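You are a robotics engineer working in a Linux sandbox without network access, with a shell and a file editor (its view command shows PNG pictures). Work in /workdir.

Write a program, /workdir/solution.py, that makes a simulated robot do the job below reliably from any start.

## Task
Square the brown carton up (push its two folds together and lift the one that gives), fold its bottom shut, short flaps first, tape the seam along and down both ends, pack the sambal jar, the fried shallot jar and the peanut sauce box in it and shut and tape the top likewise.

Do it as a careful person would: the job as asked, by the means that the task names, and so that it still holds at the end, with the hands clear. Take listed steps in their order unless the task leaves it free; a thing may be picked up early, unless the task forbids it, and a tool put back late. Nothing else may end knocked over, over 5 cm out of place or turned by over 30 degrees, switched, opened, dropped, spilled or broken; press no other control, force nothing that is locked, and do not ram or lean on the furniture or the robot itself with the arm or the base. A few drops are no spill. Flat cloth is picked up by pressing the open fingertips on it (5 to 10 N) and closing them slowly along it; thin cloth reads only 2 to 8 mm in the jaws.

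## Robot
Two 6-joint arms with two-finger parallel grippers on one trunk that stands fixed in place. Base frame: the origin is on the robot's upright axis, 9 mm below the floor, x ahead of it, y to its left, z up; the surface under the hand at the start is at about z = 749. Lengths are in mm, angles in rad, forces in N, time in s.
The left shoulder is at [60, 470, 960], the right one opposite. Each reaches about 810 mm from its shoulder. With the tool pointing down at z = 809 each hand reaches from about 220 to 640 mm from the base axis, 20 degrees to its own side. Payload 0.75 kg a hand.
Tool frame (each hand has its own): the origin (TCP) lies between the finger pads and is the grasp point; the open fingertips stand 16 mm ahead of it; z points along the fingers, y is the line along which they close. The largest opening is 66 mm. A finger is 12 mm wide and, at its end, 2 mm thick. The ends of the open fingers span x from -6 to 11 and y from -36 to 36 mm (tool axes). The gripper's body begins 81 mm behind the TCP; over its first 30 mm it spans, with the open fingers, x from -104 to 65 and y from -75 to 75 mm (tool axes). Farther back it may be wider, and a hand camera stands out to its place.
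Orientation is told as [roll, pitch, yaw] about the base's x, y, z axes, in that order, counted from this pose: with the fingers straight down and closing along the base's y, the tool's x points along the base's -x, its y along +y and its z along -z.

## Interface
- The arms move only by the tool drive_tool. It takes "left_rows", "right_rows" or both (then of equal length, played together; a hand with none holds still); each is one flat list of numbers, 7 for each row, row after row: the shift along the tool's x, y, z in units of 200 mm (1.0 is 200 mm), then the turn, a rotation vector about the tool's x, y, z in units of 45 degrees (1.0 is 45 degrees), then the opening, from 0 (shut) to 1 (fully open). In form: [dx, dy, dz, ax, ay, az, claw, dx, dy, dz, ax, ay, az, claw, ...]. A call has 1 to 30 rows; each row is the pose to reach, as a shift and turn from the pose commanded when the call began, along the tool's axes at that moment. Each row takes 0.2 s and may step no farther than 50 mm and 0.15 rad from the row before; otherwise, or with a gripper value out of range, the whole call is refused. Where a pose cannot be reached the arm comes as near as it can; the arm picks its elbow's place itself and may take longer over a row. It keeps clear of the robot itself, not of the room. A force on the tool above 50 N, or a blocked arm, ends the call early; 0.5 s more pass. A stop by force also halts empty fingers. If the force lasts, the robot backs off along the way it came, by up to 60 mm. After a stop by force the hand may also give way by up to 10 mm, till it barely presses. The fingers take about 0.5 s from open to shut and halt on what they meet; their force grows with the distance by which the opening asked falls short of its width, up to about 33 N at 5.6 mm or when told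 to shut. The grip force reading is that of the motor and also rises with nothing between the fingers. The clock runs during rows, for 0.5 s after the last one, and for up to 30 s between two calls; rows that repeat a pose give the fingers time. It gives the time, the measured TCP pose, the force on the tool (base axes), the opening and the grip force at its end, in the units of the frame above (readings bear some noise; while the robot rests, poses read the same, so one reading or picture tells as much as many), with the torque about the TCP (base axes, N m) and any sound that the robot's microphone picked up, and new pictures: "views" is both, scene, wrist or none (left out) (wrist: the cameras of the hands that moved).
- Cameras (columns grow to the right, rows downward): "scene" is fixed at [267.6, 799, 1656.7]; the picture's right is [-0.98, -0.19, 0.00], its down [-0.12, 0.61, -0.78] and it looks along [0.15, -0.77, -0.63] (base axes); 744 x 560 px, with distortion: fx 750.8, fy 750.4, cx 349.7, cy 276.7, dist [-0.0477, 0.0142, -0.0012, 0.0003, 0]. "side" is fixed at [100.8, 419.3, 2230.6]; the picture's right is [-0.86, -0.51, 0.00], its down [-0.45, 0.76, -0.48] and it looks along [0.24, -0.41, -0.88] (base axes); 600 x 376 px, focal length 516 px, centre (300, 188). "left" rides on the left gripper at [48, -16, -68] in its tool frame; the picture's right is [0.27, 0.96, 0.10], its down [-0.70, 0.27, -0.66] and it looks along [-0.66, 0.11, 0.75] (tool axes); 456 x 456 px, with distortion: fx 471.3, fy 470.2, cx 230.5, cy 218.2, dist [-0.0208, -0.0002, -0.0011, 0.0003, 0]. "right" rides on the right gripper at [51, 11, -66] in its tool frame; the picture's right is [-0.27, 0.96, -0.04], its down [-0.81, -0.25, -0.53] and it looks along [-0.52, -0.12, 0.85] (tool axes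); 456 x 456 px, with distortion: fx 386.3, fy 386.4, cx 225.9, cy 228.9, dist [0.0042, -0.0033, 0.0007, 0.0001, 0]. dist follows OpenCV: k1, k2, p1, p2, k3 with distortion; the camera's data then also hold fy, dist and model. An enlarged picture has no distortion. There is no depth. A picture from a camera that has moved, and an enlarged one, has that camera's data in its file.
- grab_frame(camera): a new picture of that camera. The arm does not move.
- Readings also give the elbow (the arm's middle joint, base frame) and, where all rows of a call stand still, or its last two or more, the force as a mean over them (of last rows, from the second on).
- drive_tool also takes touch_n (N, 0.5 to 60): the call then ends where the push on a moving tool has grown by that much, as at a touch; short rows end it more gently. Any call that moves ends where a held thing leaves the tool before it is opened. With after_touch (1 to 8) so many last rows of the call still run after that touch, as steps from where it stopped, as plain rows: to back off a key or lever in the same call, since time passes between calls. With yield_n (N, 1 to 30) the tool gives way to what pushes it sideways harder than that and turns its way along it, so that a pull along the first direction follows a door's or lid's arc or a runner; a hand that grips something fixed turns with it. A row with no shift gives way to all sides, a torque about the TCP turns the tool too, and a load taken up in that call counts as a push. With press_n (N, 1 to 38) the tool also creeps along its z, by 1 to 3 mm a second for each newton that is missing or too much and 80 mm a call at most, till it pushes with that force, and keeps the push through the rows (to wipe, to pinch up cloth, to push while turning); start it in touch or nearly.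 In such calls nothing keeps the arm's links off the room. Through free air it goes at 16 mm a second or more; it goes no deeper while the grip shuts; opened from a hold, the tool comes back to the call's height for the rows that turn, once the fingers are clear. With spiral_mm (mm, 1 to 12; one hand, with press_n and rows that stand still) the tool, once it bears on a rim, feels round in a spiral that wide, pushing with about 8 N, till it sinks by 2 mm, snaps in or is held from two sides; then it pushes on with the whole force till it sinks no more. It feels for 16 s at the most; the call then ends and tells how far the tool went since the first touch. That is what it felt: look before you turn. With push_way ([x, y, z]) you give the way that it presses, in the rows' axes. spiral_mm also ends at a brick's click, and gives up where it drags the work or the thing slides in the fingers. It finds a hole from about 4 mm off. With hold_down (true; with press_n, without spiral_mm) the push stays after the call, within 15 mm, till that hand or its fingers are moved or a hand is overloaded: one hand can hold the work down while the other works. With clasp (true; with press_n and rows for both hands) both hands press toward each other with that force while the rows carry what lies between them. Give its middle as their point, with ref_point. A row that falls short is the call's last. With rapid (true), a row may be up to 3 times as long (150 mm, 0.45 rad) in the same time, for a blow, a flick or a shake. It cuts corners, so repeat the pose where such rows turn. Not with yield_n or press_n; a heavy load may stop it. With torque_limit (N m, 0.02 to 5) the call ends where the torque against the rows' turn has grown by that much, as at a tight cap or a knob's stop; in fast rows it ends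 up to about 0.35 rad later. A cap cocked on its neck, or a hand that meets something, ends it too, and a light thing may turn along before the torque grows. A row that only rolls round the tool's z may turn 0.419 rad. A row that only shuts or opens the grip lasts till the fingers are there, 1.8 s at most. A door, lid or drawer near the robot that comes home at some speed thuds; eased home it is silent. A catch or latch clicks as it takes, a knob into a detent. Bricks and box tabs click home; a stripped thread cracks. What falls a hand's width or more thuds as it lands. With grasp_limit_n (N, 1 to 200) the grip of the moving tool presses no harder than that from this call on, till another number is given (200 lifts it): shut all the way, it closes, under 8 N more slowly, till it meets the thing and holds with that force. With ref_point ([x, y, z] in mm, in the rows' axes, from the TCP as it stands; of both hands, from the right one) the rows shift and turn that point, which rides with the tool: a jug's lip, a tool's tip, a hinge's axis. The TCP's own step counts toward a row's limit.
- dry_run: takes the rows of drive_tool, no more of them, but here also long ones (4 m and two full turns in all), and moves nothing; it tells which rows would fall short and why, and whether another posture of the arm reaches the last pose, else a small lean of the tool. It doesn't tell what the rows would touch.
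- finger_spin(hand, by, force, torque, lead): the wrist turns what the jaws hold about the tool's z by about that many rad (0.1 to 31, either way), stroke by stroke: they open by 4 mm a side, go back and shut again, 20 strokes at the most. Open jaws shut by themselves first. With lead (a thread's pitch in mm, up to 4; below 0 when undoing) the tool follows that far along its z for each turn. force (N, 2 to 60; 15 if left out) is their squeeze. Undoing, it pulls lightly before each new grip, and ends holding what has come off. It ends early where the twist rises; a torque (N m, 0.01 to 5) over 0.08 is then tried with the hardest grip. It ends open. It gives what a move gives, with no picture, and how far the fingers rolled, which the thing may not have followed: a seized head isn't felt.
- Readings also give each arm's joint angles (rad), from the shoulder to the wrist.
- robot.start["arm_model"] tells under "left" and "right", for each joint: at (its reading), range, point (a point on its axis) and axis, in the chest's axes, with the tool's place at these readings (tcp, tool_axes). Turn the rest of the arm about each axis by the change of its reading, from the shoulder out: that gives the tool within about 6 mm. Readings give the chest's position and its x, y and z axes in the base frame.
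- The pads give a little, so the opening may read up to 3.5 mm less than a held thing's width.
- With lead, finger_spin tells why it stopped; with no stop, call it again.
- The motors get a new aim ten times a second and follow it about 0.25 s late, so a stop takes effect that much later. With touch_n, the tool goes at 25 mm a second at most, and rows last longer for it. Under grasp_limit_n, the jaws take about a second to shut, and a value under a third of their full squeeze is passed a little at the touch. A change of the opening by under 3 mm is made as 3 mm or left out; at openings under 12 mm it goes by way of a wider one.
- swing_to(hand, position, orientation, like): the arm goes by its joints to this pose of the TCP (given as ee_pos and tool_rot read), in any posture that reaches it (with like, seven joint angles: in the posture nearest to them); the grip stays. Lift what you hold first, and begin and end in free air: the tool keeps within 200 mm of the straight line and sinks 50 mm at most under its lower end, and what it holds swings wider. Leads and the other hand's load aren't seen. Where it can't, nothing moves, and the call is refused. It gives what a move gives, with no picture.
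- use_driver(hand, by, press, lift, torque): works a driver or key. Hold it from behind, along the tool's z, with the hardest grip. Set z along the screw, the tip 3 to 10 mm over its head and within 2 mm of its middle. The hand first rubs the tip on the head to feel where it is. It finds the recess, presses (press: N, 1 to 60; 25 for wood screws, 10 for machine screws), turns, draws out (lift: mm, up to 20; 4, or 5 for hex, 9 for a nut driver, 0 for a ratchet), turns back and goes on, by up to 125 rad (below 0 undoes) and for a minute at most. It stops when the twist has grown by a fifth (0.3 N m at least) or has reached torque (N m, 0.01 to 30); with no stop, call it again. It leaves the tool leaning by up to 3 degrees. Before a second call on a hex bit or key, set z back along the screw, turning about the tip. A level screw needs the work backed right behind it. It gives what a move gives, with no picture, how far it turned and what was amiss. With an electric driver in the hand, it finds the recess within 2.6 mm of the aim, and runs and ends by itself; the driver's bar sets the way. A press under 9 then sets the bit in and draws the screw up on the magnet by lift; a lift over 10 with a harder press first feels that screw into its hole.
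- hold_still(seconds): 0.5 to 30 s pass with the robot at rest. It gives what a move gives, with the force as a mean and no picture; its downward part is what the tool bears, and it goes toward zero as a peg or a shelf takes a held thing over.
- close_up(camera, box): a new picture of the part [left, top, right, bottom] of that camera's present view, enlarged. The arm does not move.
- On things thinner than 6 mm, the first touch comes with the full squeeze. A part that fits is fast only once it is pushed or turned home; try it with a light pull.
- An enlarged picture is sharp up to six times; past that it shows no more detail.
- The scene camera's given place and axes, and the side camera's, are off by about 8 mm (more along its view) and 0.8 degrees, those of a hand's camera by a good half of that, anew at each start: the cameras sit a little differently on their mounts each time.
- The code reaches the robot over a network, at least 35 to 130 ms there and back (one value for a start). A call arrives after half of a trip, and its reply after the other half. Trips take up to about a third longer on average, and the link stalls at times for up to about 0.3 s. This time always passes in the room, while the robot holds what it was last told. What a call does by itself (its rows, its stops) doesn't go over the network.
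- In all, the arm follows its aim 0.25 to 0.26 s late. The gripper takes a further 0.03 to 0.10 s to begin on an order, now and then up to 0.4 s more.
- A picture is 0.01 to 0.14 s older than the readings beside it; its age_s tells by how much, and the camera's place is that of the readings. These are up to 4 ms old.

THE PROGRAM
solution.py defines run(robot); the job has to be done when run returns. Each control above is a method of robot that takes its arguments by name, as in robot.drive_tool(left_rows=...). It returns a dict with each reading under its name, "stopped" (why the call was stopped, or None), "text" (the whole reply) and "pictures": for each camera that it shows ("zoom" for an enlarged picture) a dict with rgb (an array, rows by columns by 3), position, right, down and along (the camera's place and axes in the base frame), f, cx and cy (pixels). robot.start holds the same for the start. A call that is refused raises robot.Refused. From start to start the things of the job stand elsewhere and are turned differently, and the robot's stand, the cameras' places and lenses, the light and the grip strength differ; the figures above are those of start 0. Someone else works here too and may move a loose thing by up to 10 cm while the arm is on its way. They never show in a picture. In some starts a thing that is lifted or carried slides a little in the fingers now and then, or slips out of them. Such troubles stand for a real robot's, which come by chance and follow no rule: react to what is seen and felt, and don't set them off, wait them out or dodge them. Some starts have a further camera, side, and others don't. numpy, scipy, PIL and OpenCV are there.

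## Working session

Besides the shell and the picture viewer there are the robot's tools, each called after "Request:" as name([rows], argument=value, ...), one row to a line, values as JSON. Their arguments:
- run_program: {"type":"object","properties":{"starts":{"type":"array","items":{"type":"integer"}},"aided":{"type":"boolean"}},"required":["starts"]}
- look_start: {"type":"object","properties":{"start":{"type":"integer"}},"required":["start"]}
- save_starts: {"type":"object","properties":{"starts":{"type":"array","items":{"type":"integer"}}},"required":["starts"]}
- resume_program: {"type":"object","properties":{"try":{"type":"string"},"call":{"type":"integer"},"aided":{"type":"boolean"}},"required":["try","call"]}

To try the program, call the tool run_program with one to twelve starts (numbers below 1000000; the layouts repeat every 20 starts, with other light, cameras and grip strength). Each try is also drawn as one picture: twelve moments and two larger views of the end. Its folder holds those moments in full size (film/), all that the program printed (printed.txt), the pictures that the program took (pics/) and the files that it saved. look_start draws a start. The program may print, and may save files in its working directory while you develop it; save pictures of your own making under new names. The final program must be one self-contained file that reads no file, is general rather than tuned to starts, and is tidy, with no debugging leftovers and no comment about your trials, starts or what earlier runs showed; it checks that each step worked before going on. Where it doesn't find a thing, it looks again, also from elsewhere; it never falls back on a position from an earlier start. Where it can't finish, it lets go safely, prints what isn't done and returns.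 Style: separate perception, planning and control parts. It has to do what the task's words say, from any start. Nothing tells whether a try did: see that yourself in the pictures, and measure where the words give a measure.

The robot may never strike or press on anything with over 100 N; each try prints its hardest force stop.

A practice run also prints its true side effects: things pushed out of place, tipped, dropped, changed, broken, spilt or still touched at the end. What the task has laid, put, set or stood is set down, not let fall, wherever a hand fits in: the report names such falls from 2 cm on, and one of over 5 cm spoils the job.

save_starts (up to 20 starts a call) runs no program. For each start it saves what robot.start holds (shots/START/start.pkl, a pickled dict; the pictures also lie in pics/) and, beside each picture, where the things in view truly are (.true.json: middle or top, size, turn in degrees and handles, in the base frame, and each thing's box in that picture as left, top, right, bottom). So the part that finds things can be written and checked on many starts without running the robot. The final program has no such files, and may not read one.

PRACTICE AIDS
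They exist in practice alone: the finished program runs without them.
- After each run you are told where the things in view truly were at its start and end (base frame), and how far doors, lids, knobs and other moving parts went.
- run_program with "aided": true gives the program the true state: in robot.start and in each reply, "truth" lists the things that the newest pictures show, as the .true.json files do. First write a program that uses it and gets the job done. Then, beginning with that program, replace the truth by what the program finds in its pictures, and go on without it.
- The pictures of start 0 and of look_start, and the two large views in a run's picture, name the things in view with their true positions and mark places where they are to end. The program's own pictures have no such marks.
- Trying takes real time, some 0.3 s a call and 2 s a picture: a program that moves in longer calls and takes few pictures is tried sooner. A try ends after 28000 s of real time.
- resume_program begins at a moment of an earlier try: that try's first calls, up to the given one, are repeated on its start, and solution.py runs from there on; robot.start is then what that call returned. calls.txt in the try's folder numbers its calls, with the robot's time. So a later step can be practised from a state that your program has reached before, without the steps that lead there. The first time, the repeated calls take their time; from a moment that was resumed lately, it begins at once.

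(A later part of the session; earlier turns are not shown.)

View /workdir/tmp/m0.png

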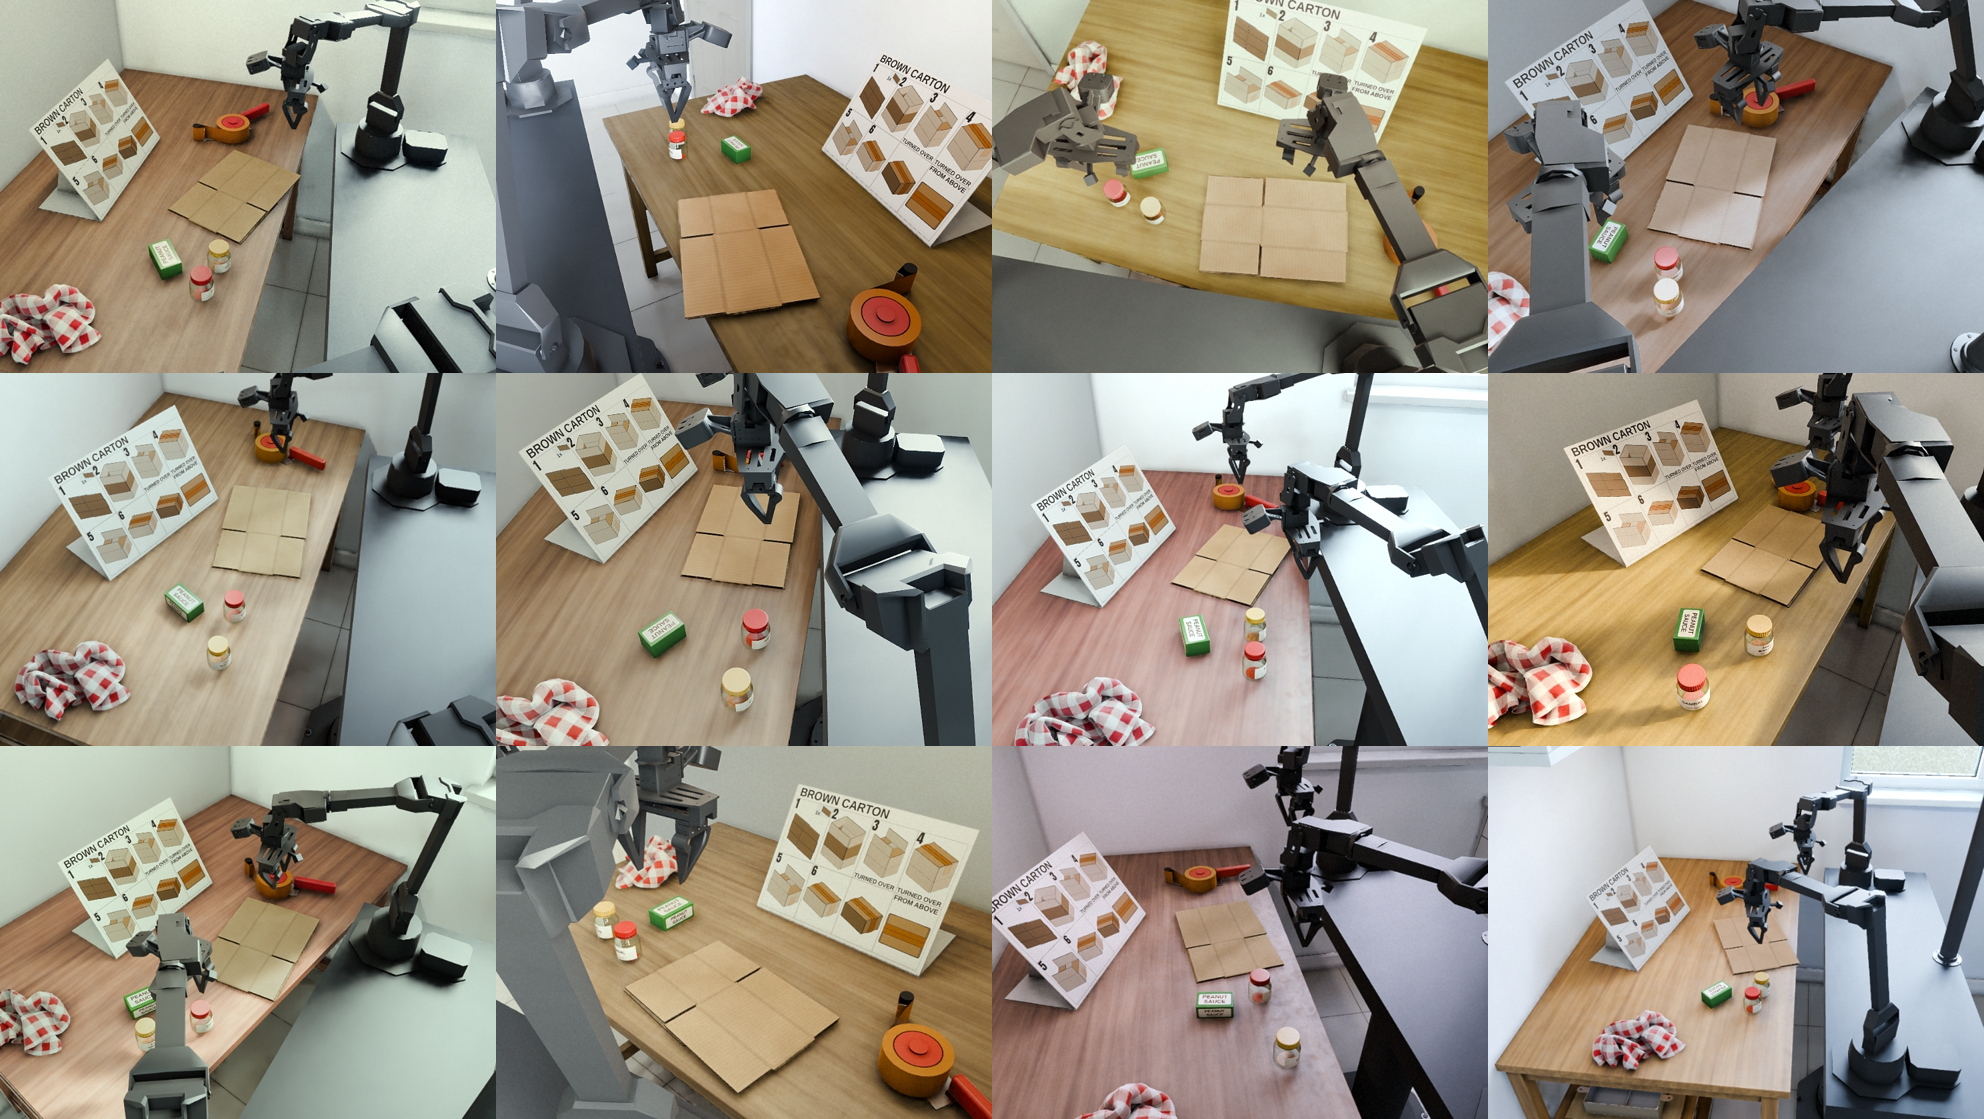

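View /workdir/tmp/m1.png

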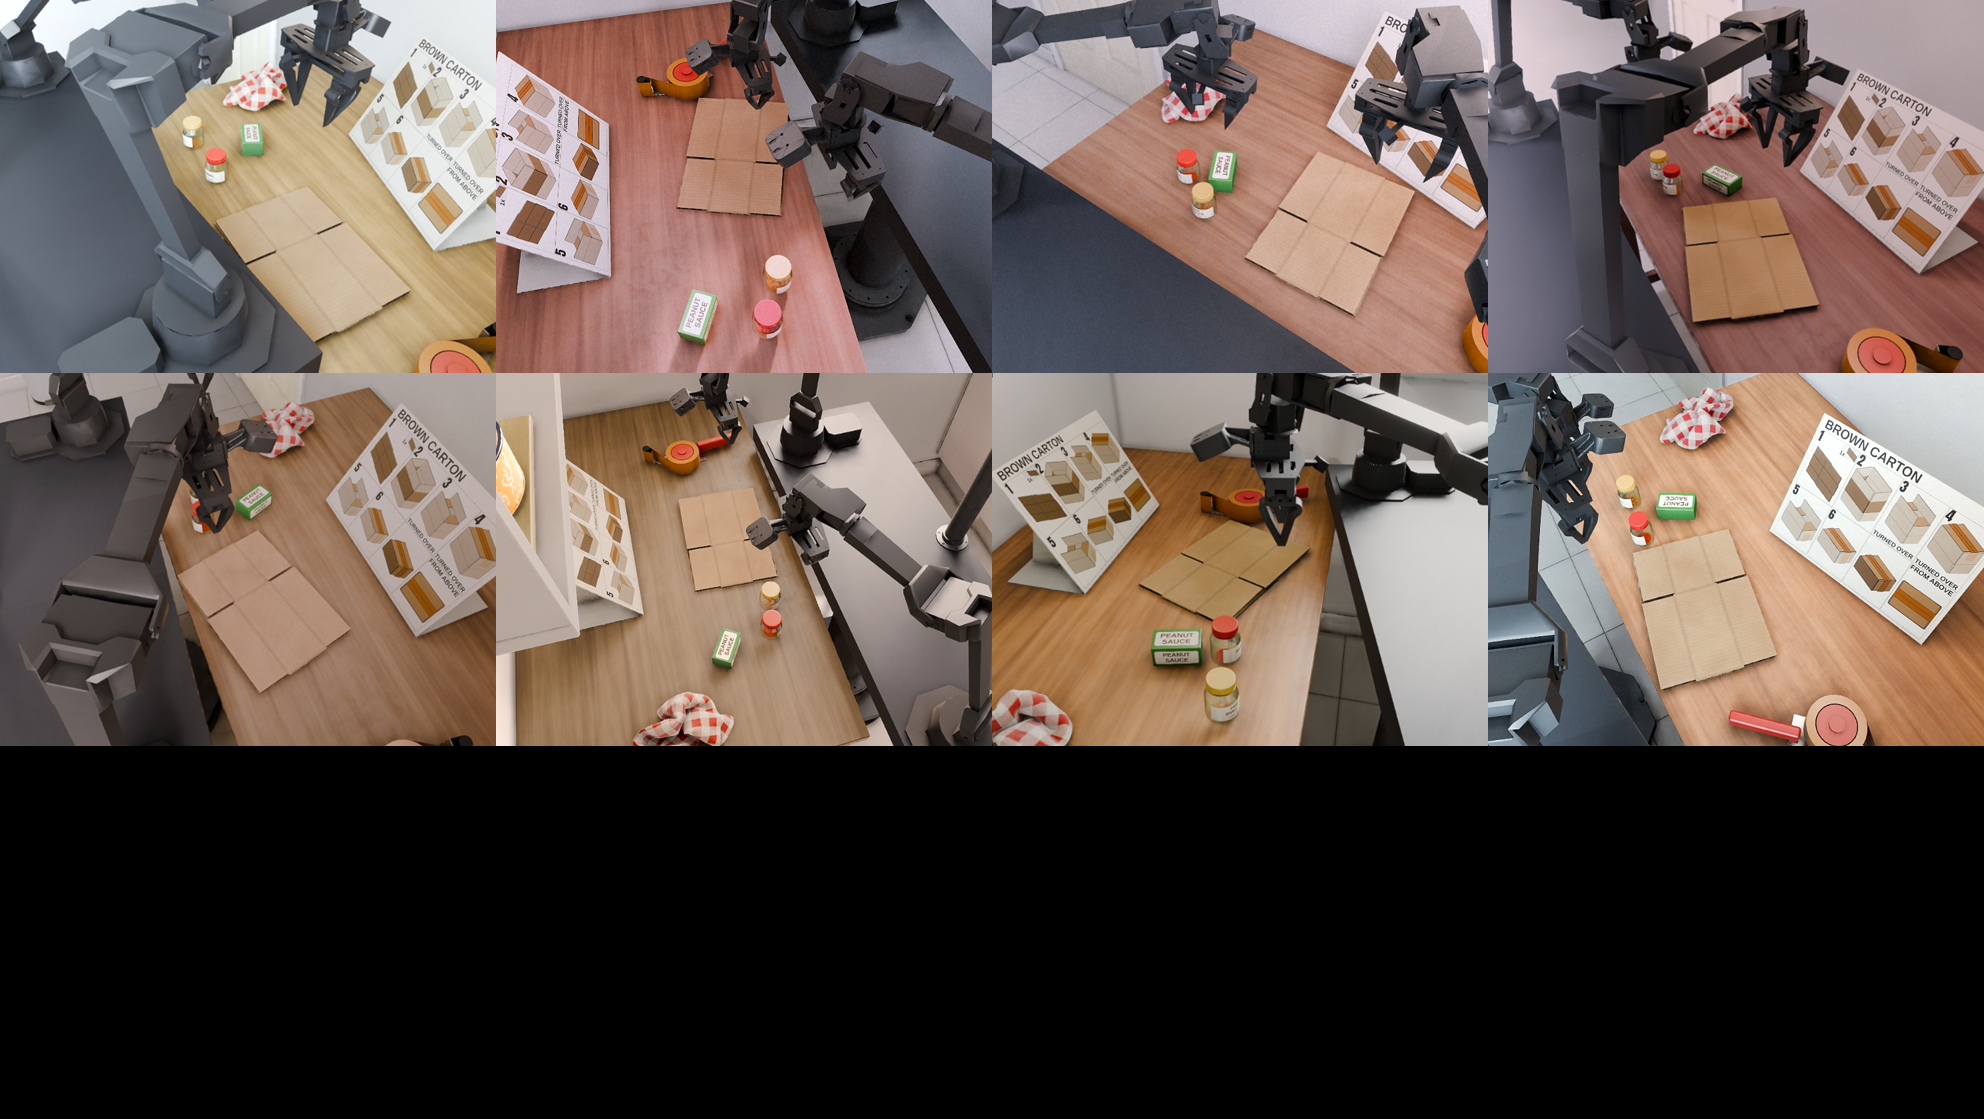

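```bash
cd /workdir; cat > solution.py <<'EOF'
import json, numpy as np
from PIL import Image
def run(robot):
    print([a for a in dir(robot) if not a.startswith('_')])
    for t in robot.start.get('truth',[]): print(t)
    boxes={'leaf':[370,40,744,340],'gun':[520,350,744,560],'carton':[180,280,530,530],'jars':[120,200,320,340], 'cedge':[180,330,330,440]}
    for n,b in boxes.items():
        r=robot.close_up(camera='scene',box=b)
        print(r['text'], {k:(v if k!='rgb' else v.shape) for k,v in r['pictures']['zoom'].items()}, list(r))
        Image.fromarray(r['pictures']['zoom']['rgb']).save(f'z_{n}.png')
        for t in r.get('truth',[]): print('   ',t)
EOF
```

```text
(no output)
```

Request:
run_program(starts=[9], aided=true)

```text
start 9: the program ran to its end; ended at 1 s after 5 calls; force stops 0; side effects: none; picture: runs/002_start9/film.png
truly, at the start (base frame, mm): sambal jar middle [460.0, -77.0, 779.0], turned -101.0 degrees; brown carton inside top [418.0, -255.0, 814.0], turned -107.0 degrees; fried shallot jar middle [497.0, 16.0, 779.0], turned -116.0 degrees; peanut sauce box middle [620.0, -63.0, 759.0], turned -11.0 degrees; brown carton back bottom flap middle [337.0, -377.0, 751.0], turned to 0.0 degrees (shut 90.0, open 0.0); brown carton left bottom flap middle [391.0, -215.0, 748.0], turned to 0.0 degrees (shut 90.0, open 0.0); brown carton right bottom flap middle [332.0, -407.0, 744.0], turned to -0.0 degrees (shut 90.0, open 0.0); brown carton back wall middle [417.0, -401.0, 751.0], turned to 178.0 degrees (shut 90.0, open 0.0); brown carton front bottom flap middle [378.0, -243.0, 742.0], turned to 0.0 degrees (shut 90.0, open 0.0); brown carton right wall middle [408.0, -430.0, 744.0], turned to 2.0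 degrees (shut 90.0, open 0.0); brown carton left wall middle [467.0, -238.0, 748.0], turned to 2.0 degrees (shut 90.0, open 0.0); brown carton back top flap middle [498.0, -426.0, 751.0], turned to 0.0 degrees (shut 90.0, open 0.0); brown carton right top flap middle [485.0, -453.0, 744.0], turned to -0.0 degrees (shut 90.0, open 0.0); brown carton front top flap middle [538.0, -292.0, 742.0], turned to 0.0 degrees (shut 90.0, open 0.0); brown carton left top flap middle [543.0, -262.0, 748.0], turned to 0.0 degrees (shut 90.0, open 0.0)
truly, at the end (base frame, mm): brown carton middle [458.0, -267.0, 742.0], turned -107.0 degrees; sambal jar middle [460.0, -77.0, 779.0], turned -101.0 degrees; brown carton inside top [418.0, -255.0, 814.0], turned -107.0 degrees; fried shallot jar middle [497.0, 16.0, 779.0], turned -116.0 degrees; peanut sauce box middle [620.0, -63.0, 759.0], turned -11.0 degrees; brown carton back bottom flap middle [337.0, -377.0, 751.0], turned to 0.0 degrees (shut 90.0, open 0.0); brown carton left bottom flap middle [391.0, -215.0, 748.0], turned to 0.0 degrees (shut 90.0, open 0.0); brown carton right bottom flap middle [332.0, -407.0, 744.0], turned to -0.0 degrees (shut 90.0, open 0.0); brown carton back wall middle [417.0, -401.0, 751.0], turned to 178.0 degrees (shut 90.0, open 0.0); brown carton front bottom flap middle [378.0, -243.0, 742.0], turned to 0.0 degrees (shut 90.0, open 0.0); brown carton right wall middle [408.0, -430.0, 744.0], turned to 2.0 degrees (shut 90.0, open 0.0); brown carton left wall middle [467.0, -238.0, 748.0], turned to 2.0 degrees (shut 90.0, open 0.0); brown carton back top flap middle [498.0, -426.0, 751.0], turned to 0.0 degrees (shut 90.0, open 0.0); brown carton right top flap middle [485.0, -453.0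, 744.0], turned to -0.0 degrees (shut 90.0, open 0.0); brown carton front top flap middle [538.0, -292.0, 742.0], turned to 0.0 degrees (shut 90.0, open 0.0); brown carton left top flap middle [543.0, -262.0, 748.0], turned to 0.0 degrees (shut 90.0, open 0.0)
truly, parts that move: brown carton back bottom flap turns from 90 (shut) to 0 (open) degrees: 0 at the start, 0 to 0 on the way, 0 at the end; brown carton left bottom flap turns from 90 (shut) to 0 (open) degrees: 0 at the start, 0 to 0 on the way, 0 at the end; brown carton right bottom flap turns from 90 (shut) to 0 (open) degrees: -0 at the start, -0 to -0 on the way, -0 at the end; brown carton back wall turns from 90 (shut) to 0 (open) degrees: 178 at the start, 178 to 178 on the way, 178 at the end; brown carton front bottom flap turns from 90 (shut) to 0 (open) degrees: 0 at the start, 0 to 0 on the way, 0 at the end; brown carton right wall turns from 90 (shut) to 0 (open) degrees: 2 at the start, 2 to 2 on the way, 2 at the end; brown carton left wall turns from 90 (shut) to 0 (open) degrees: 2 at the start, 2 to 2 on the way, 2 at the end; brown carton back top flap turns from 90 (shut) to 0 (open) degrees: 0 at the start, 0 to 0 on the way, 0 at the end
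'yaw': -11.0, 'tilt': 0, 'foot_top_z': [740.0, 777.0]}
    {'name': 'brown carton back bottom flap', 'centre': [337.0, -377.0, 751.0], 'handles': [[302.0, -400.0, 751.0]], 'moves': 'turns', 'axis': [-0.29, -0.96, 0.0], 'pivot': [371.0, -387.0, 751.0], 'now': 0.0, 'shut_open': [90.0, 0.0]}
    {'name': 'brown carton left bottom flap', 'centre': [391.0, -215.0, 748.0], 'handles': [[358.0, -229.0, 749.0]], 'moves': 'turns', 'axis': [-0.29, -0.96, 0.03], 'pivot': [425.0, -226.0, 748.0], 'now': 0.0, 'shut_open': [90.0, 0.0]}
    {'name': 'brown carton right bottom flap', 'centre': [332.0, -407.0, 744.0], 'handles': [[313.0, -377.0, 744.0]], 'moves': 'turns', 'axis': [0.29, 0.96, -0.03], 'pivot': [366.0, -417.0, 744.0], 'now': -0.0, 'shut_open': [90.0, 0.0]}
    {'name': 'brown carton back wall', 'centre': [417.0, -401.0, 751.0], 'moves': 'turns', 'axis': [-0.96, 0.29, 0.0], 'pivot': [388.0, -497.0, 749.0], 'now': 178.0, 'shut_open': [90.0, 0.0]}
    {'name': 'brown carton front bottom flap', 'centre': [378.0, -243.0, 742.0], 'handles': [[361.0, -204.0, 742.0]], 'moves': 'turns', 'axis': [0.29, 0.96, 0.0], 'pivot': [412.0, -253.0, 742.0], 'now': 0.0, 'shut_open': [90.0, 0.0]}
    {'name': 'brown carton right wall', 'centre': [408.0, -430.0, 744.0], 'moves': 'turns', 'axis': [-0.96, 0.29, 0.0], 'pivot': [429.0, -363.0, 744.0], 'now': 2.0, 'shut_open': [90.0, 0.0]}
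    {'name': 'brown carton left wall', 'centre': [467.0, -238.0, 748.0], 'moves': 'turns', 'axis': [-0.96, 0.29, 0.0], 'pivot': [447.0, -305.0, 749.0], 'now': 2.0, 'shut_open': [90.0, 0.0]}
    {'name': 'brown carton back top flap', 'centre': [498.0, -426.0, 751.0], 'handles': [[524.0, -434.0, 751.0]], 'moves': 'turns', 'axis': [0.29, 0.96, 0.0], 'pivot': [463.0, -415.0, 751.0], 'now': 0.0, 'shut_open': [90.0, 0.0]}
    {'name': 'brown carton right top flap', 'centre': [485.0, -453.0, 744.0], 'handles': [[511.0, -461.0, 744.0]], 'moves': 'turns', 'axis': [-0.29, -0.96, 0.03], 'pivot': [451.0, -443.0, 744.0], 'now': -0.0, 'shut_open': [90.0, 0.0]}
    {'name': 'brown carton front top flap', 'centre': [538.0, -292.0, 742.0], 'handles': [[564.0, -300.0, 742.0]], 'moves': 'turns', 'axis': [-0.29, -0.96, 0.0], 'pivot': [504.0, -281.0, 742.0], 'now': 0.0, 'shut_open': [90.0, 0.0]}
    {'name': 'brown carton left top flap', 'centre': [543.0, -262.0, 748.0], 'handles': [[569.0, -270.0, 748.0]], 'moves': 'turns', 'axis': [0.29, 0.96, -0.03], 'pivot': [509.0, -251.0, 748.0], 'now': 0.0, 'shut_open': [90.0, 0.0]}
```

```bash
cd /workdir; ls -R runs | head -50; head -c 6000 runs/002_start9/printed.txt; cat runs/002_start9/calls.txt
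```

```text
runs:
002_start9

runs/002_start9:
calls.txt
film
film.png
pics
printed.txt
solution.py
z_carton.png
z_cedge.png
z_gun.png
z_jars.png
z_leaf.png

runs/002_start9/film:
00_0s.png
01_0s.png
02_0s.png
03_0s.png
04_0s.png
05_0s.png
06_1s.png
07_1s.png
08_1s.png
09_1s.png
10_1s.png
11_1s.png

runs/002_start9/pics:
000_left.json
000_left.png
000_right.json
000_right.png
000_scene.json
000_scene.png
000_side.json
000_side.png
001_zoom.json
001_zoom.png
002_zoom.json
002_zoom.png
003_zoom.json
003_zoom.png
004_zoom.json
004_zoom.png
005_zoom.json
005_zoom.png
['Refused', 'start']
{'name': 'sambal jar', 'centre': [460.0, -77.0, 779.0], 'size': [51.0, 51.0, 77.0], 'yaw': -101.0, 'tilt': 0, 'foot_top_z': [740.0, 817.0]}
{'name': 'brown carton inside', 'top': [418.0, -255.0, 814.0], 'size': [188.0, 128.0], 'yaw': -107.0}
{'name': 'fried shallot jar', 'centre': [497.0, 16.0, 779.0], 'size': [51.0, 51.0, 77.0], 'yaw': -116.0, 'tilt': 0, 'foot_top_z': [740.0, 817.0]}
{'name': 'peanut sauce box', 'centre': [620.0, -63.0, 759.0], 'size': [90.0, 53.0, 37.0], 'yaw': -11.0, 'tilt': 0, 'foot_top_z': [740.0, 777.0]}
{'name': 'brown carton back bottom flap', 'centre': [337.0, -377.0, 751.0], 'handles': [[302.0, -400.0, 751.0]], 'moves': 'turns', 'axis': [-0.29, -0.96, 0.0], 'pivot': [371.0, -387.0, 751.0], 'now': 0.0, 'shut_open': [90.0, 0.0]}
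{'name': 'brown carton left bottom flap', 'centre': [391.0, -215.0, 748.0], 'handles': [[358.0, -229.0, 749.0]], 'moves': 'turns', 'axis': [-0.29, -0.96, 0.03], 'pivot': [425.0, -226.0, 748.0], 'now': 0.0, 'shut_open': [90.0, 0.0]}
{'name': 'brown carton right bottom flap', 'centre': [332.0, -407.0, 744.0], 'handles': [[313.0, -377.0, 744.0]], 'moves': 'turns', 'axis': [0.29, 0.96, -0.03], 'pivot': [366.0, -417.0, 744.0], 'now': -0.0, 'shut_open': [90.0, 0.0]}
{'name': 'brown carton back wall', 'centre': [417.0, -401.0, 751.0], 'moves': 'turns', 'axis': [-0.96, 0.29, 0.0], 'pivot': [388.0, -497.0, 749.0], 'now': 178.0, 'shut_open': [90.0, 0.0]}
{'name': 'brown carton front bottom flap', 'centre': [378.0, -243.0, 742.0], 'handles': [[361.0, -204.0, 742.0]], 'moves': 'turns', 'axis': [0.29, 0.96, 0.0], 'pivot': [412.0, -253.0, 742.0], 'now': 0.0, 'shut_open': [90.0, 0.0]}
{'name': 'brown carton right wall', 'centre': [408.0, -430.0, 744.0], 'moves': 'turns', 'axis': [-0.96, 0.29, 0.0], 'pivot': [429.0, -363.0, 744.0], 'now': 2.0, 'shut_open': [90.0, 0.0]}
{'name': 'brown carton left wall', 'centre': [467.0, -238.0, 748.0], 'moves': 'turns', 'axis': [-0.96, 0.29, 0.0], 'pivot': [447.0, -305.0, 749.0], 'now': 2.0, 'shut_open': [90.0, 0.0]}
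{'name': 'brown carton back top flap', 'centre': [498.0, -426.0, 751.0], 'handles': [[524.0, -434.0, 751.0]], 'moves': 'turns', 'axis': [0.29, 0.96, 0.0], 'pivot': [463.0, -415.0, 751.0], 'now': 0.0, 'shut_open': [90.0, 0.0]}
{'name': 'brown carton right top flap', 'centre': [485.0, -453.0, 744.0], 'handles': [[511.0, -461.0, 744.0]], 'moves': 'turns', 'axis': [-0.29, -0.96, 0.03], 'pivot': [451.0, -443.0, 744.0], 'now': -0.0, 'shut_open': [90.0, 0.0]}
{'name': 'brown carton front top flap', 'centre': [538.0, -292.0, 742.0], 'handles': [[564.0, -300.0, 742.0]], 'moves': 'turns', 'axis': [-0.29, -0.96, 0.0], 'pivot': [504.0, -281.0, 742.0], 'now': 0.0, 'shut_open': [90.0, 0.0]}
{'name': 'brown carton left top flap', 'centre': [543.0, -262.0, 748.0], 'handles': [[569.0, -270.0, 748.0]], 'moves': 'turns', 'axis': [0.29, 0.96, -0.03], 'pivot': [509.0, -251.0, 748.0], 'now': 0.0, 'shut_open': [90.0, 0.0]}
1.86 times; it has an f, cx and cy of its own {'position': array([-116.3, -720.8, 1351.9]), 'right': array([ 0.5153, -0.857 ,  0.    ]), 'down': array([-0.4903, -0.2948, -0.8202]), 'along': array([ 0.7029,  0.4226, -0.5721]), 'f': 1381.5, 'cx': 60.4, 'cy': 473.2, 'age_s': 0.07, 'rgb': (564, 744, 3)} ['stopped', 'text', '1.86 times; it has an f, cx and cy of its own', 'truth', 'pictures']
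    {'name': 'sambal jar', 'centre': [460.0, -77.0, 779.0], 'size': [51.0, 51.0, 77.0], 'yaw': -101.0, 'tilt': 0, 'foot_top_z': [740.0, 817.0]}
    {'name': 'brown carton inside', 'top': [418.0, -255.0, 814.0], 'size': [188.0, 128.0], 'yaw': -107.0}
    {'name': 'fried shallot jar', 'centre': [497.0, 16.0, 779.0], 'size': [51.0, 51.0, 77.0], 'yaw': -116.0, 'tilt': 0, 'foot_top_z': [740.0, 817.0]}
    {'name': 'peanut sauce box', 'centre': [620.0, -63.0, 759.0], 'size': [90.0, 53.0, 37.0], 'yaw': -11.0, 'tilt': 0, 'foot_top_z': [740.0, 777.0]}
    {'name': 'brown carton back bottom flap', 'centre': [337.0, -377.0, 751.0], 'handles': [[302.0, -400.0, 751.0]], 'moves': 'turns', 'axis': [-0.29, -0.96, 0.0], 'pivot': [371.0, -387.0, 751.0], 'now': 0.0, 'shut_open': [90.0, 0.0]}
    {'name': 'brown carton left bottom flap', 'centre': [391.0, -215.0, 748.0], 'handles': [[358.0, -229.0, 749.0]], 'moves': 'turns', 'axis': [-0.29, -0.96, 0.03], 'pivot': [425.0, -226.0, 748.0], 'now': 0.0, 'shut_open': [90.0, 0.0]}
    {'name': 'brown carton right bottom flap', 'centre': [332.0, -407.0, 744.0], 'handles': [[313.0, -377.0, 744.0]], 'moves': 'turns', 'axis': [0.29, 0.96, -0.03], 'pivot': [366.0, -417.0, 744.0], 'now': -0.0, 'shut_open': [90.0, 0.0]}
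    {'name': 'brown carton back wall', 'centre': [417.0, -401.0, 751.0], 'moves': 'turns', 'axis': [-0.96, 0.29, 0.0], 'pivot': [388.0, -497.0, 749.0], 'now': 178.0, 'shut_open': [90.0, 0.0]}
    {'name': 'brown carton front bottom flap', 'centre': [378.0, -243.0, 742.0], 'handles': [[361.0, -204.0, 742.0]], 'moves': 'turns', 'axis': [0.29, 0.96, 0.0], 'pivot': [412.0, -253.0, 742.0], 'now': 0.0, 'shut_open': [90.0, 0.0]}
    {'name': 'brown carton right wall', 'centre': [408.0, -430.0, 744.0], 'moves': 'turns', 'axis': [-0.96, 0.29, 0.0], 'pivot': [429.0, -363.0, 744.0], 'now': 2.0, 'shut_open': [90.0, 0.0]}
    {'name': 'brown carton left wall', 'centre': [467.0, -238.0, 748.0], 'moves': 'turns', 'axis': [-0.96, 0.29, 0.0], 'pivot': [447.0, -305.0, 749.0], 'now': 2.0, 'shut_open': [90.0, 0.0]}
    {'name': 'brown carton back top flap', 'centre': [498.0, -426.0, 751.0], 'handles': [[524.0, -434.0, 751.0]], 'moves': 'turns', 'axis': [0.29, 0.96, 0.0], 'pivot': [463.0, -415.0, 751.0], 'now': 0.0, 'shut_open': [90.0, 0.0]}
    {'name': 'brown carton right top flap', 'centre': [485.0, -453.0, 744.0], 'handles': [[511.0, -461.0, 744.0]], 'moves': 'turns', 'axis': [-0.29, -0.96, 0.03], 'pivot': [451.0, -443.0, 744.0], 'now': -0.0, 'shut_open': [90.0, 0.0]}
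    {'name': 'brown carton front top flap', 'centre': [538.0, -292.0, 742.0], 'handles': [[564.0, -300.0, 742.0]], 'moves': '1 0.1 s close_up
2 0.3 s close_up
3 0.7 s close_up
4 0.9 s close_up
5 1.2 s close_up
```

View /workdir/runs/002_start9/z_leaf.png

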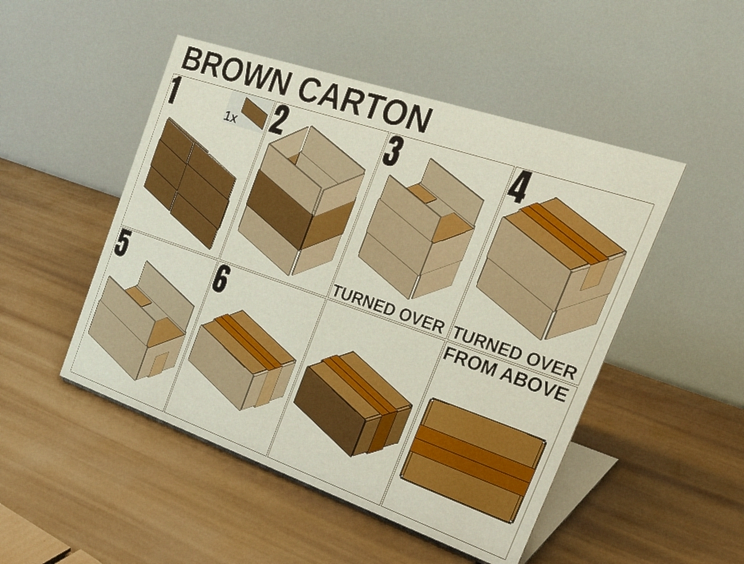

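View /workdir/runs/002_start9/z_gun.png

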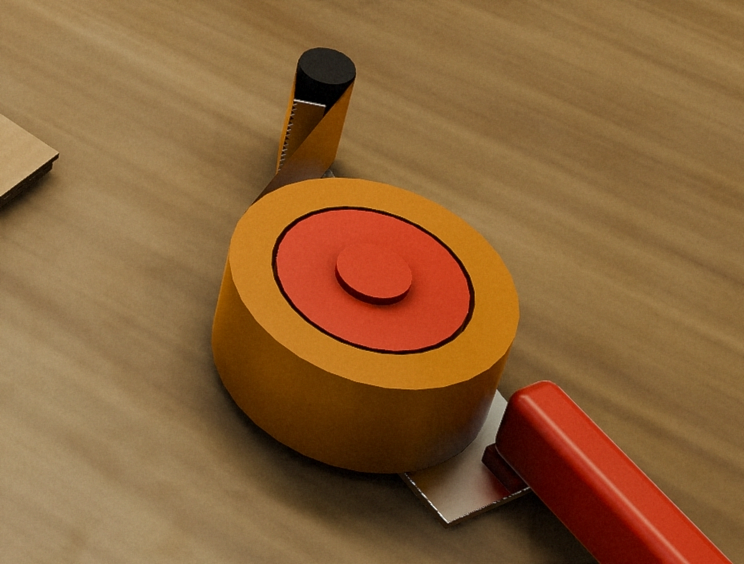

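View /workdir/runs/002_start9/z_carton.png

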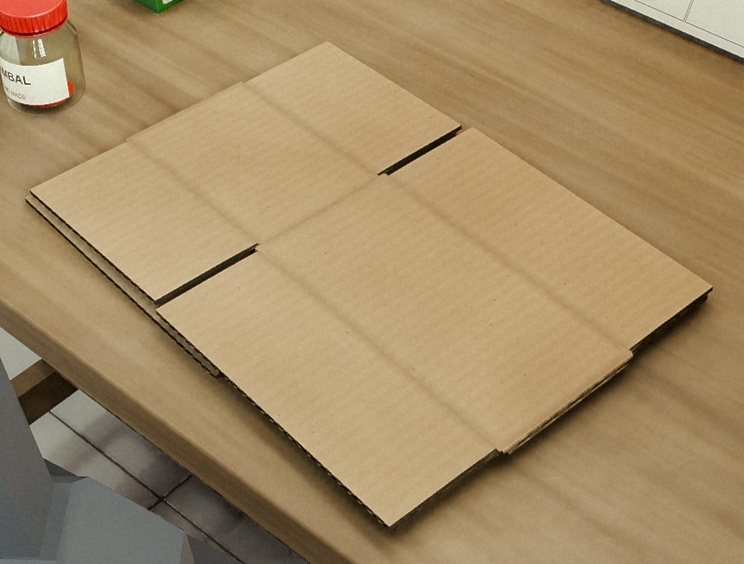

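```bash
cd /workdir; cat > solution.py <<'EOF'
import json, numpy as np, time
from PIL import Image
from scipy.spatial.transform import Rotation as Rot
R0=np.diag([-1.,1,-1])
def pose(r,h):
    return np.array(r[h+'_ee_pos'],float), Rot.from_euler('xyz',r[h+'_tool_rot']).as_matrix()@R0
def rows_to(p0,Ra,p1,Rb,claw,step=30,astep=0.1,hold=2):
    d=Ra.T@(p1-p0); w=Rot.from_matrix(Ra.T@Rb).as_rotvec()
    n=int(max(1,np.ceil(np.linalg.norm(d)/step),np.ceil(np.linalg.norm(w)/astep)))
    rows=[]
    for i in list(range(1,n+1))+[n]*hold:
        rows+= list(d*i/n/200)+list(w*i/n/(np.pi/4))+[claw]
    return [float(x) for x in rows]
def run(robot):
    r=robot.start
    p,R=pose(r,'right')
    print(np.round(R,4), r['arm_model']['right']['tool_axes'])
    t=time.time()
    x=robot.dry_run(right_rows=[0,0,0.1,0,0,0,1, -5,0,0,0,0,0,1]); print(x.keys(),x['text'])
    x=robot.drive_tool(right_rows=[0,0,0,0,0,0,1]*3); print(x.keys(),x['text'], time.time()-t)
    for tp,rpy in [((400,-560,950),(0,0,0)),((500,-560,880),(0,0.3,0)),((580,-540,860),(0,0.5,0)),((600,-480,830),(0,0,-1.57)),((600,-480,900),(0,0,-0.3)),((600,-620,830),(0,0,1.3))]:
        p1=np.array(tp,float); R1=Rot.from_euler('xyz',rpy).as_matrix()@R0
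        t=time.time()
        x=robot.drive_tool(right_rows=rows_to(p,R,p1,R1,1),views='wrist'); print(tp,rpy,x['text'], time.time()-t)
        p,R=p1,R1
        for t in x.get('truth',[]):
            if 'gun' in t['name']: print(t)
        print([t['name'] for t in x.get('truth',[])])
EOF
```

```text
(no output)
```

Request:
run_program(starts=[7], aided=true)

```text
start 7: the program ran to its end; ended at 20 s after 8 calls; force stops 0; side effects: none; picture: runs/003_start7/film.png
truly, at the start (base frame, mm): brown carton middle [512.0, -233.0, 744.0], turned -97.0 degrees; sambal jar middle [480.0, 160.0, 777.0], turned -151.0 degrees; brown carton inside top [470.0, -228.0, 816.0], turned -97.0 degrees; fried shallot jar middle [423.0, 6.0, 777.0], turned -118.0 degrees; peanut sauce box middle [560.0, 37.0, 762.0], turned 111.0 degrees; brown carton left bottom flap middle [437.0, -193.0, 751.0], turned to 0.0 degrees (shut 90.0, open 0.0); brown carton front bottom flap middle [429.0, -222.0, 744.0], turned to 0.0 degrees (shut 90.0, open 0.0); brown carton back bottom flap middle [411.0, -361.0, 753.0], turned to 0.0 degrees (shut 90.0, open 0.0); brown carton left wall middle [516.0, -203.0, 751.0], turned to 2.0 degrees (shut 90.0, open 0.0); brown carton back wall middle [495.0, -372.0, 753.0], turned to 178.0 degrees (shut 90.0, open 0.0); brown carton left top flap middle [595.0, -213.0, 751.0], turned to 0.0 degrees (shut 90.0, open 0.0); brown carton front top flap middle [595.0, -244.0, 744.0], turned to 0.0 degrees (shut 90.0, open 0.0); brown carton back top flap middle [578.0, -382.0, 753.0], turned to 0.0 degrees (shut 90.0, open 0.0); red tape gun middle [500.0, -546.0, 771.0], turned -10.0 degrees
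truly, at the end (base frame, mm): brown carton middle [512.0, -233.0, 744.0], turned -97.0 degrees; sambal jar middle [480.0, 160.0, 777.0], turned -151.0 degrees; brown carton inside top [470.0, -228.0, 816.0], turned -97.0 degrees; fried shallot jar middle [423.0, 6.0, 777.0], turned -118.0 degrees; peanut sauce box middle [560.0, 37.0, 762.0], turned 111.0 degrees; red tape gun middle [500.0, -546.0, 771.0], turned -10.0 degrees; brown carton back top flap middle [578.0, -382.0, 753.0], turned to 0.0 degrees (shut 90.0, open 0.0); brown carton back wall middle [495.0, -372.0, 753.0], turned to 178.0 degrees (shut 90.0, open 0.0); brown carton back bottom flap middle [411.0, -361.0, 753.0], turned to 0.0 degrees (shut 90.0, open 0.0); brown carton front top flap middle [595.0, -244.0, 744.0], turned to 0.0 degrees (shut 90.0, open 0.0); carton leaflet middle [848.0, -312.0, 875.0], turned -105.0 degrees; brown carton left bottom flap middle [437.0, -193.0, 751.0], turned to 0.0 degrees (shut 90.0, open 0.0); brown carton left top flap middle [595.0, -213.0, 751.0], turned to 0.0 degrees (shut 90.0, open 0.0); brown carton front bottom flap middle [429.0, -222.0, 744.0], turned to 0.0 degrees (shut 90.0, open 0.0); brown carton left wall middle [516.0, -203.0, 751.0], turned to 2.0 degrees (shut 90.0, open 0.0)
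truly, parts that move: brown carton left bottom flap turns from 90 (shut) to 0 (open) degrees: 0 at the start, 0 to 0 on the way, 0 at the end; brown carton front bottom flap turns from 90 (shut) to 0 (open) degrees: 0 at the start, 0 to 0 on the way, 0 at the end; brown carton back bottom flap turns from 90 (shut) to 0 (open) degrees: 0 at the start, 0 to 0 on the way, 0 at the end; brown carton left wall turns from 90 (shut) to 0 (open) degrees: 2 at the start, 2 to 2 on the way, 2 at the end; brown carton back wall turns from 90 (shut) to 0 (open) degrees: 178 at the start, 178 to 178 on the way, 178 at the end; brown carton left top flap turns from 90 (shut) to 0 (open) degrees: 0 at the start, 0 to 0 on the way, 0 at the end; brown carton front top flap turns from 90 (shut) to 0 (open) degrees: 0 at the start, 0 to 0 on the way, 0 at the end; brown carton back top flap turns from 90 (shut) to 0 (open) degrees: 0 at the start, 0 to 0 on the way, 0 at the end
ht_ee_pos: [580.3, -481.7, 889.3]
right_tool_rot: [0.017, 0.002, -0.309]
right_wrist_force: [0.0, -0.9, -6.2]
right_mean force: [-0.26, 0.3, -5.14]
right_moment: [0.04, -0.14, -0.15]
right_opening: 65.9
right_finger_force: 0.0
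right_joint angles: [-0.03, 0.651, 0.0, 1.168, 0.017, 1.321, 0.274]
right_elbow: [289.0, -476.9, 1163.0]
right joints allow a turn about the tool's z of: [2.793, -3.316]
chest position: [0.1, -0.2, 960.1]
chest axes: [[1.0, 0.0, 0.0], [0.0, 1.0, 0.0], [0.0, 0.0, 1.0]] 2.405958414077759
{'name': 'red tape gun', 'centre': [500.0, -546.0, 771.0], 'size': [307.0, 125.0, 58.0], 'yaw': -10.0, 'tilt': 0, 'foot_top_z': [742.0, 800.0], 'handles': [[405.0, -548.0, 771.0]]}
['brown carton', 'sambal jar', 'brown carton inside', 'fried shallot jar', 'peanut sauce box', 'red tape gun', 'brown carton back top flap', 'brown carton back wall', 'brown carton back bottom flap', 'brown carton front top flap', 'brown carton left top flap', 'carton leaflet', 'brown carton left wall', 'brown carton front bottom flap', 'brown carton left bottom flap']
(600, -620, 830) (0, 0, 1.3) time: 19.9
left_ee_pos: [286.4, 39.5, 1038.4]
left_tool_rot: [0.021, 0.01, -0.004]
left_wrist_force: [1.4, -3.3, 1.9]
left_mean force: [2.04, -3.65, 1.86]
left_moment: [0.08, 0.03, 0.02]
left_opening: 65.9
left_finger_force: 0.0
left_joint angles: [1.086, 0.49, 0.0, 0.941, 0.002, 1.733, 1.082]
left_elbow: [150.1, 298.0, 1197.3]
right_ee_pos: [584.7, -615.8, 830.6]
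right_tool_rot: [-0.024, -0.024, 1.302]
right_wrist_force: [-14.2, 4.5, 1.7]
right_mean force: [-13.72, 4.85, 1.03]
right_moment: [-0.05, 0.09, -0.15]
right_opening: 65.9
right_finger_force: 0.3
right_joint angles: [-0.281, 0.796, 0.0, 1.105, 0.026, 1.216, -1.592]
right_elbow: [306.1, -541.0, 1128.0]
right joints allow a turn about the tool's z of: [4.538, -1.396]
chest position: [0.1, -0.2, 960.1]
chest axes: [[1.0, 0.0, 0.0], [0.0, 1.0, 0.0], [0.0, 0.0, 1.0]] 2.565298318862915
{'name': 'red tape gun', 'centre': [500.0, -546.0, 771.0], 'size': [307.0, 125.0, 58.0], 'yaw': -10.0, 'tilt': 0, 'foot_top_z': [742.0, 800.0], 'handles': [[405.0, -548.0, 771.0]]}
['brown carton', 'sambal jar', 'brown carton inside', 'fried shallot jar', 'peanut sauce box', 'red tape gun', 'brown carton back top flap', 'brown carton back wall', 'brown carton back bottom flap', 'brown carton front top flap', 'carton leaflet', 'brown carton left bottom flap', 'brown carton left top flap', 'brown carton front bottom flap', 'brown carton left wall']
```

```bash
cd /workdir; grep -v "^left_\|^chest\|^\['brown\|^{'name" runs/003_start7/printed.txt | cut -c1-600; cat > mont.py <<'EOF'
import sys,glob
from PIL import Image, ImageDraw
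def mont(files,out,cols=3,w=None):
    ims=[Image.open(f).convert('RGB') for f in files]
    if w: ims=[i.resize((w,int(i.height*w/i.width))) for i in ims]
    W=max(i.width for i in ims);H=max(i.height for i in ims)
    rows=(len(ims)+cols-1)//cols
    m=Image.new('RGB',(W*cols,H*rows))
    for k,(i,f) in enumerate(zip(ims,files)):
        ImageDraw.Draw(i).text((3,3),f.split('/')[-1],fill=(255,255,0))
        m.paste(i,((k%cols)*W,(k//cols)*H))
    m.save(out)
if __name__=='__main__':
    mont(sys.argv[4:],sys.argv[1],int(sys.argv[2]),int(sys.argv[3]))
EOF
python3 mont.py tmp/a.png 3 0 runs/003_start7/pics/00[1-9]_right.png
```

```text
[[-0.9998 -0.0043 -0.0189]
 [-0.004   0.9999 -0.0141]
 [ 0.019  -0.014  -0.9997]] [[-0.9998, -0.003, 0.0189], [-0.0033, 0.9999, -0.0135], [-0.0189, -0.0135, -0.9997]]
dict_keys(['stopped', 'text', 'right hand would fall short', 'truth', 'pictures']) right hand would fall short: row 2 (row 2: the arm is stretched; short by 831.0 mm and 0.0 rad; no clear posture reaches the last pose from here)
dict_keys(['stopped', 'text', 'time', 'left_ee_pos', 'left_tool_rot', 'left_wrist_force', 'left_mean force', 'left_moment', 'left_opening', 'left_finger_force', 'left_joint angles', 'left_elbow', 'right_ee_pos', 'right_tool_rot', 'right_wrist_force', 'right_mean force', 'right_moment', 'right_opening', 'right_finger_force', 'right_joint angles', 'right_elbow', "right joints allow a turn about the tool's z of", 'chest position', 'chest axes', 'truth', 'pictures']) time: 1.3
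right_ee_pos: [396.9, -257.8, 1021.8]
right_tool_rot: [-0.017, 0.022, 0.003]
right_wrist_force: [-7.0, -5.1, -2.9]
right_mean force: [-5.92, -4.09, -2.99]
right_moment: [0.14, -0.08, 0.0]
right_opening: 65.9
right_finger_force: 0.0
right_joint angles: [0.564, 0.154, 0.0, 1.503, -0.002, 1.513, 0.559]
right_elbow: [149.1, -413.8, 1246.9]
right joints allow a turn about the tool's z of: [2.443, -3.491]
(400, -560, 950) (0, 0, 0) time: 4.5
right_ee_pos: [399.1, -556.5, 949.7]
right_tool_rot: [0.018, -0.001, -0.002]
right_wrist_force: [-3.5, 3.2, 0.7]
right_mean force: [-2.41, 1.13, 0.96]
right_moment: [-0.05, 0.05, -0.09]
right_opening: 65.9
right_finger_force: 0.0
right_joint angles: [-0.26, 0.037, 0.0, 1.902, 0.017, 1.206, -0.264]
right_elbow: [128.0, -487.8, 1258.0]
right joints allow a turn about the tool's z of: [3.316, -2.793]
(500, -560, 880) (0, 0.3, 0) time: 6.5
right_ee_pos: [497.8, -559.8, 878.2]
right_tool_rot: [0.019, 0.303, 0.004]
right_wrist_force: [-12.7, 0.9, -0.5]
right_mean force: [-11.74, 1.23, -0.78]
right_moment: [0.12, -0.17, 0.13]
right_opening: 65.9
right_finger_force: 0.0
right_joint angles: [-0.185, 0.623, 0.0, 1.29, -0.038, 1.532, -0.18]
right_elbow: [279.1, -511.0, 1168.9]
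right joints allow a turn about the tool's z of: [3.142, -2.793]
(580, -540, 860) (0, 0.5, 0) time: 7.7
right_ee_pos: [566.5, -539.6, 862.3]
right_tool_rot: [0.021, 0.462, 0.016]
right_wrist_force: [-5.8, 1.5, 1.4]
right_moment: [0.06, -0.11, 0.07]
right_opening: 65.9
right_finger_force: 0.1
right_joint angles: [-0.12, 1.218, 0.0, 0.239, -0.047, 2.145, -0.148]
right_elbow: [360.0, -506.0, 1007.0]
right hand out of reach, approached as far as the arm can: row 3 (row 3: joint 2, 5 at its end (1 is at the shoulder); short by 15.0 mm and 0.035 rad)
right joints allow a turn about the tool's z of: [3.142, -2.793]
(600, -480, 830) (0, 0, -1.57) time: 12.1
right_ee_pos: [585.2, -483.1, 823.6]
right_tool_rot: [0.014, 0.016, -1.571]
right_wrist_force: [12.9, -1.2, -3.1]
right_mean force: [13.93, -0.98, -3.04]
right_moment: [0.06, 0.11, 0.08]
right_opening: 65.9
right_finger_force: 0.1
right_joint angles: [-0.031, 0.742, 0.0, 1.23, 0.019, 1.155, 1.531]
right_elbow: [307.1, -478.0, 1141.1]
right joints allow a turn about the tool's z of: [1.396, -4.538]
(600, -480, 900) (0, 0, -0.3) time: 15.7
right_ee_pos: [580.3, -481.7, 889.3]
right_tool_rot: [0.017, 0.002, -0.309]
right_wrist_force: [0.0, -0.9, -6.2]
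right_mean force: [-0.26, 0.3, -5.14]
right_moment: [0.04, -0.14, -0.15]
right_opening: 65.9
right_finger_force: 0.0
right_joint angles: [-0.03, 0.651, 0.0, 1.168, 0.017, 1.321, 0.274]
right_elbow: [289.0, -476.9, 1163.0]
right joints allow a turn about the tool's z of: [2.793, -3.316]
(600, -620, 830) (0, 0, 1.3) time: 19.9
right_ee_pos: [584.7, -615.8, 830.6]
right_tool_rot: [-0.024, -0.024, 1.302]
right_wrist_force: [-14.2, 4.5, 1.7]
right_mean force: [-13.72, 4.85, 1.03]
right_moment: [-0.05, 0.09, -0.15]
right_opening: 65.9
right_finger_force: 0.3
right_joint angles: [-0.281, 0.796, 0.0, 1.105, 0.026, 1.216, -1.592]
right_elbow: [306.1, -541.0, 1128.0]
right joints allow a turn about the tool's z of: [4.538, -1.396]
```

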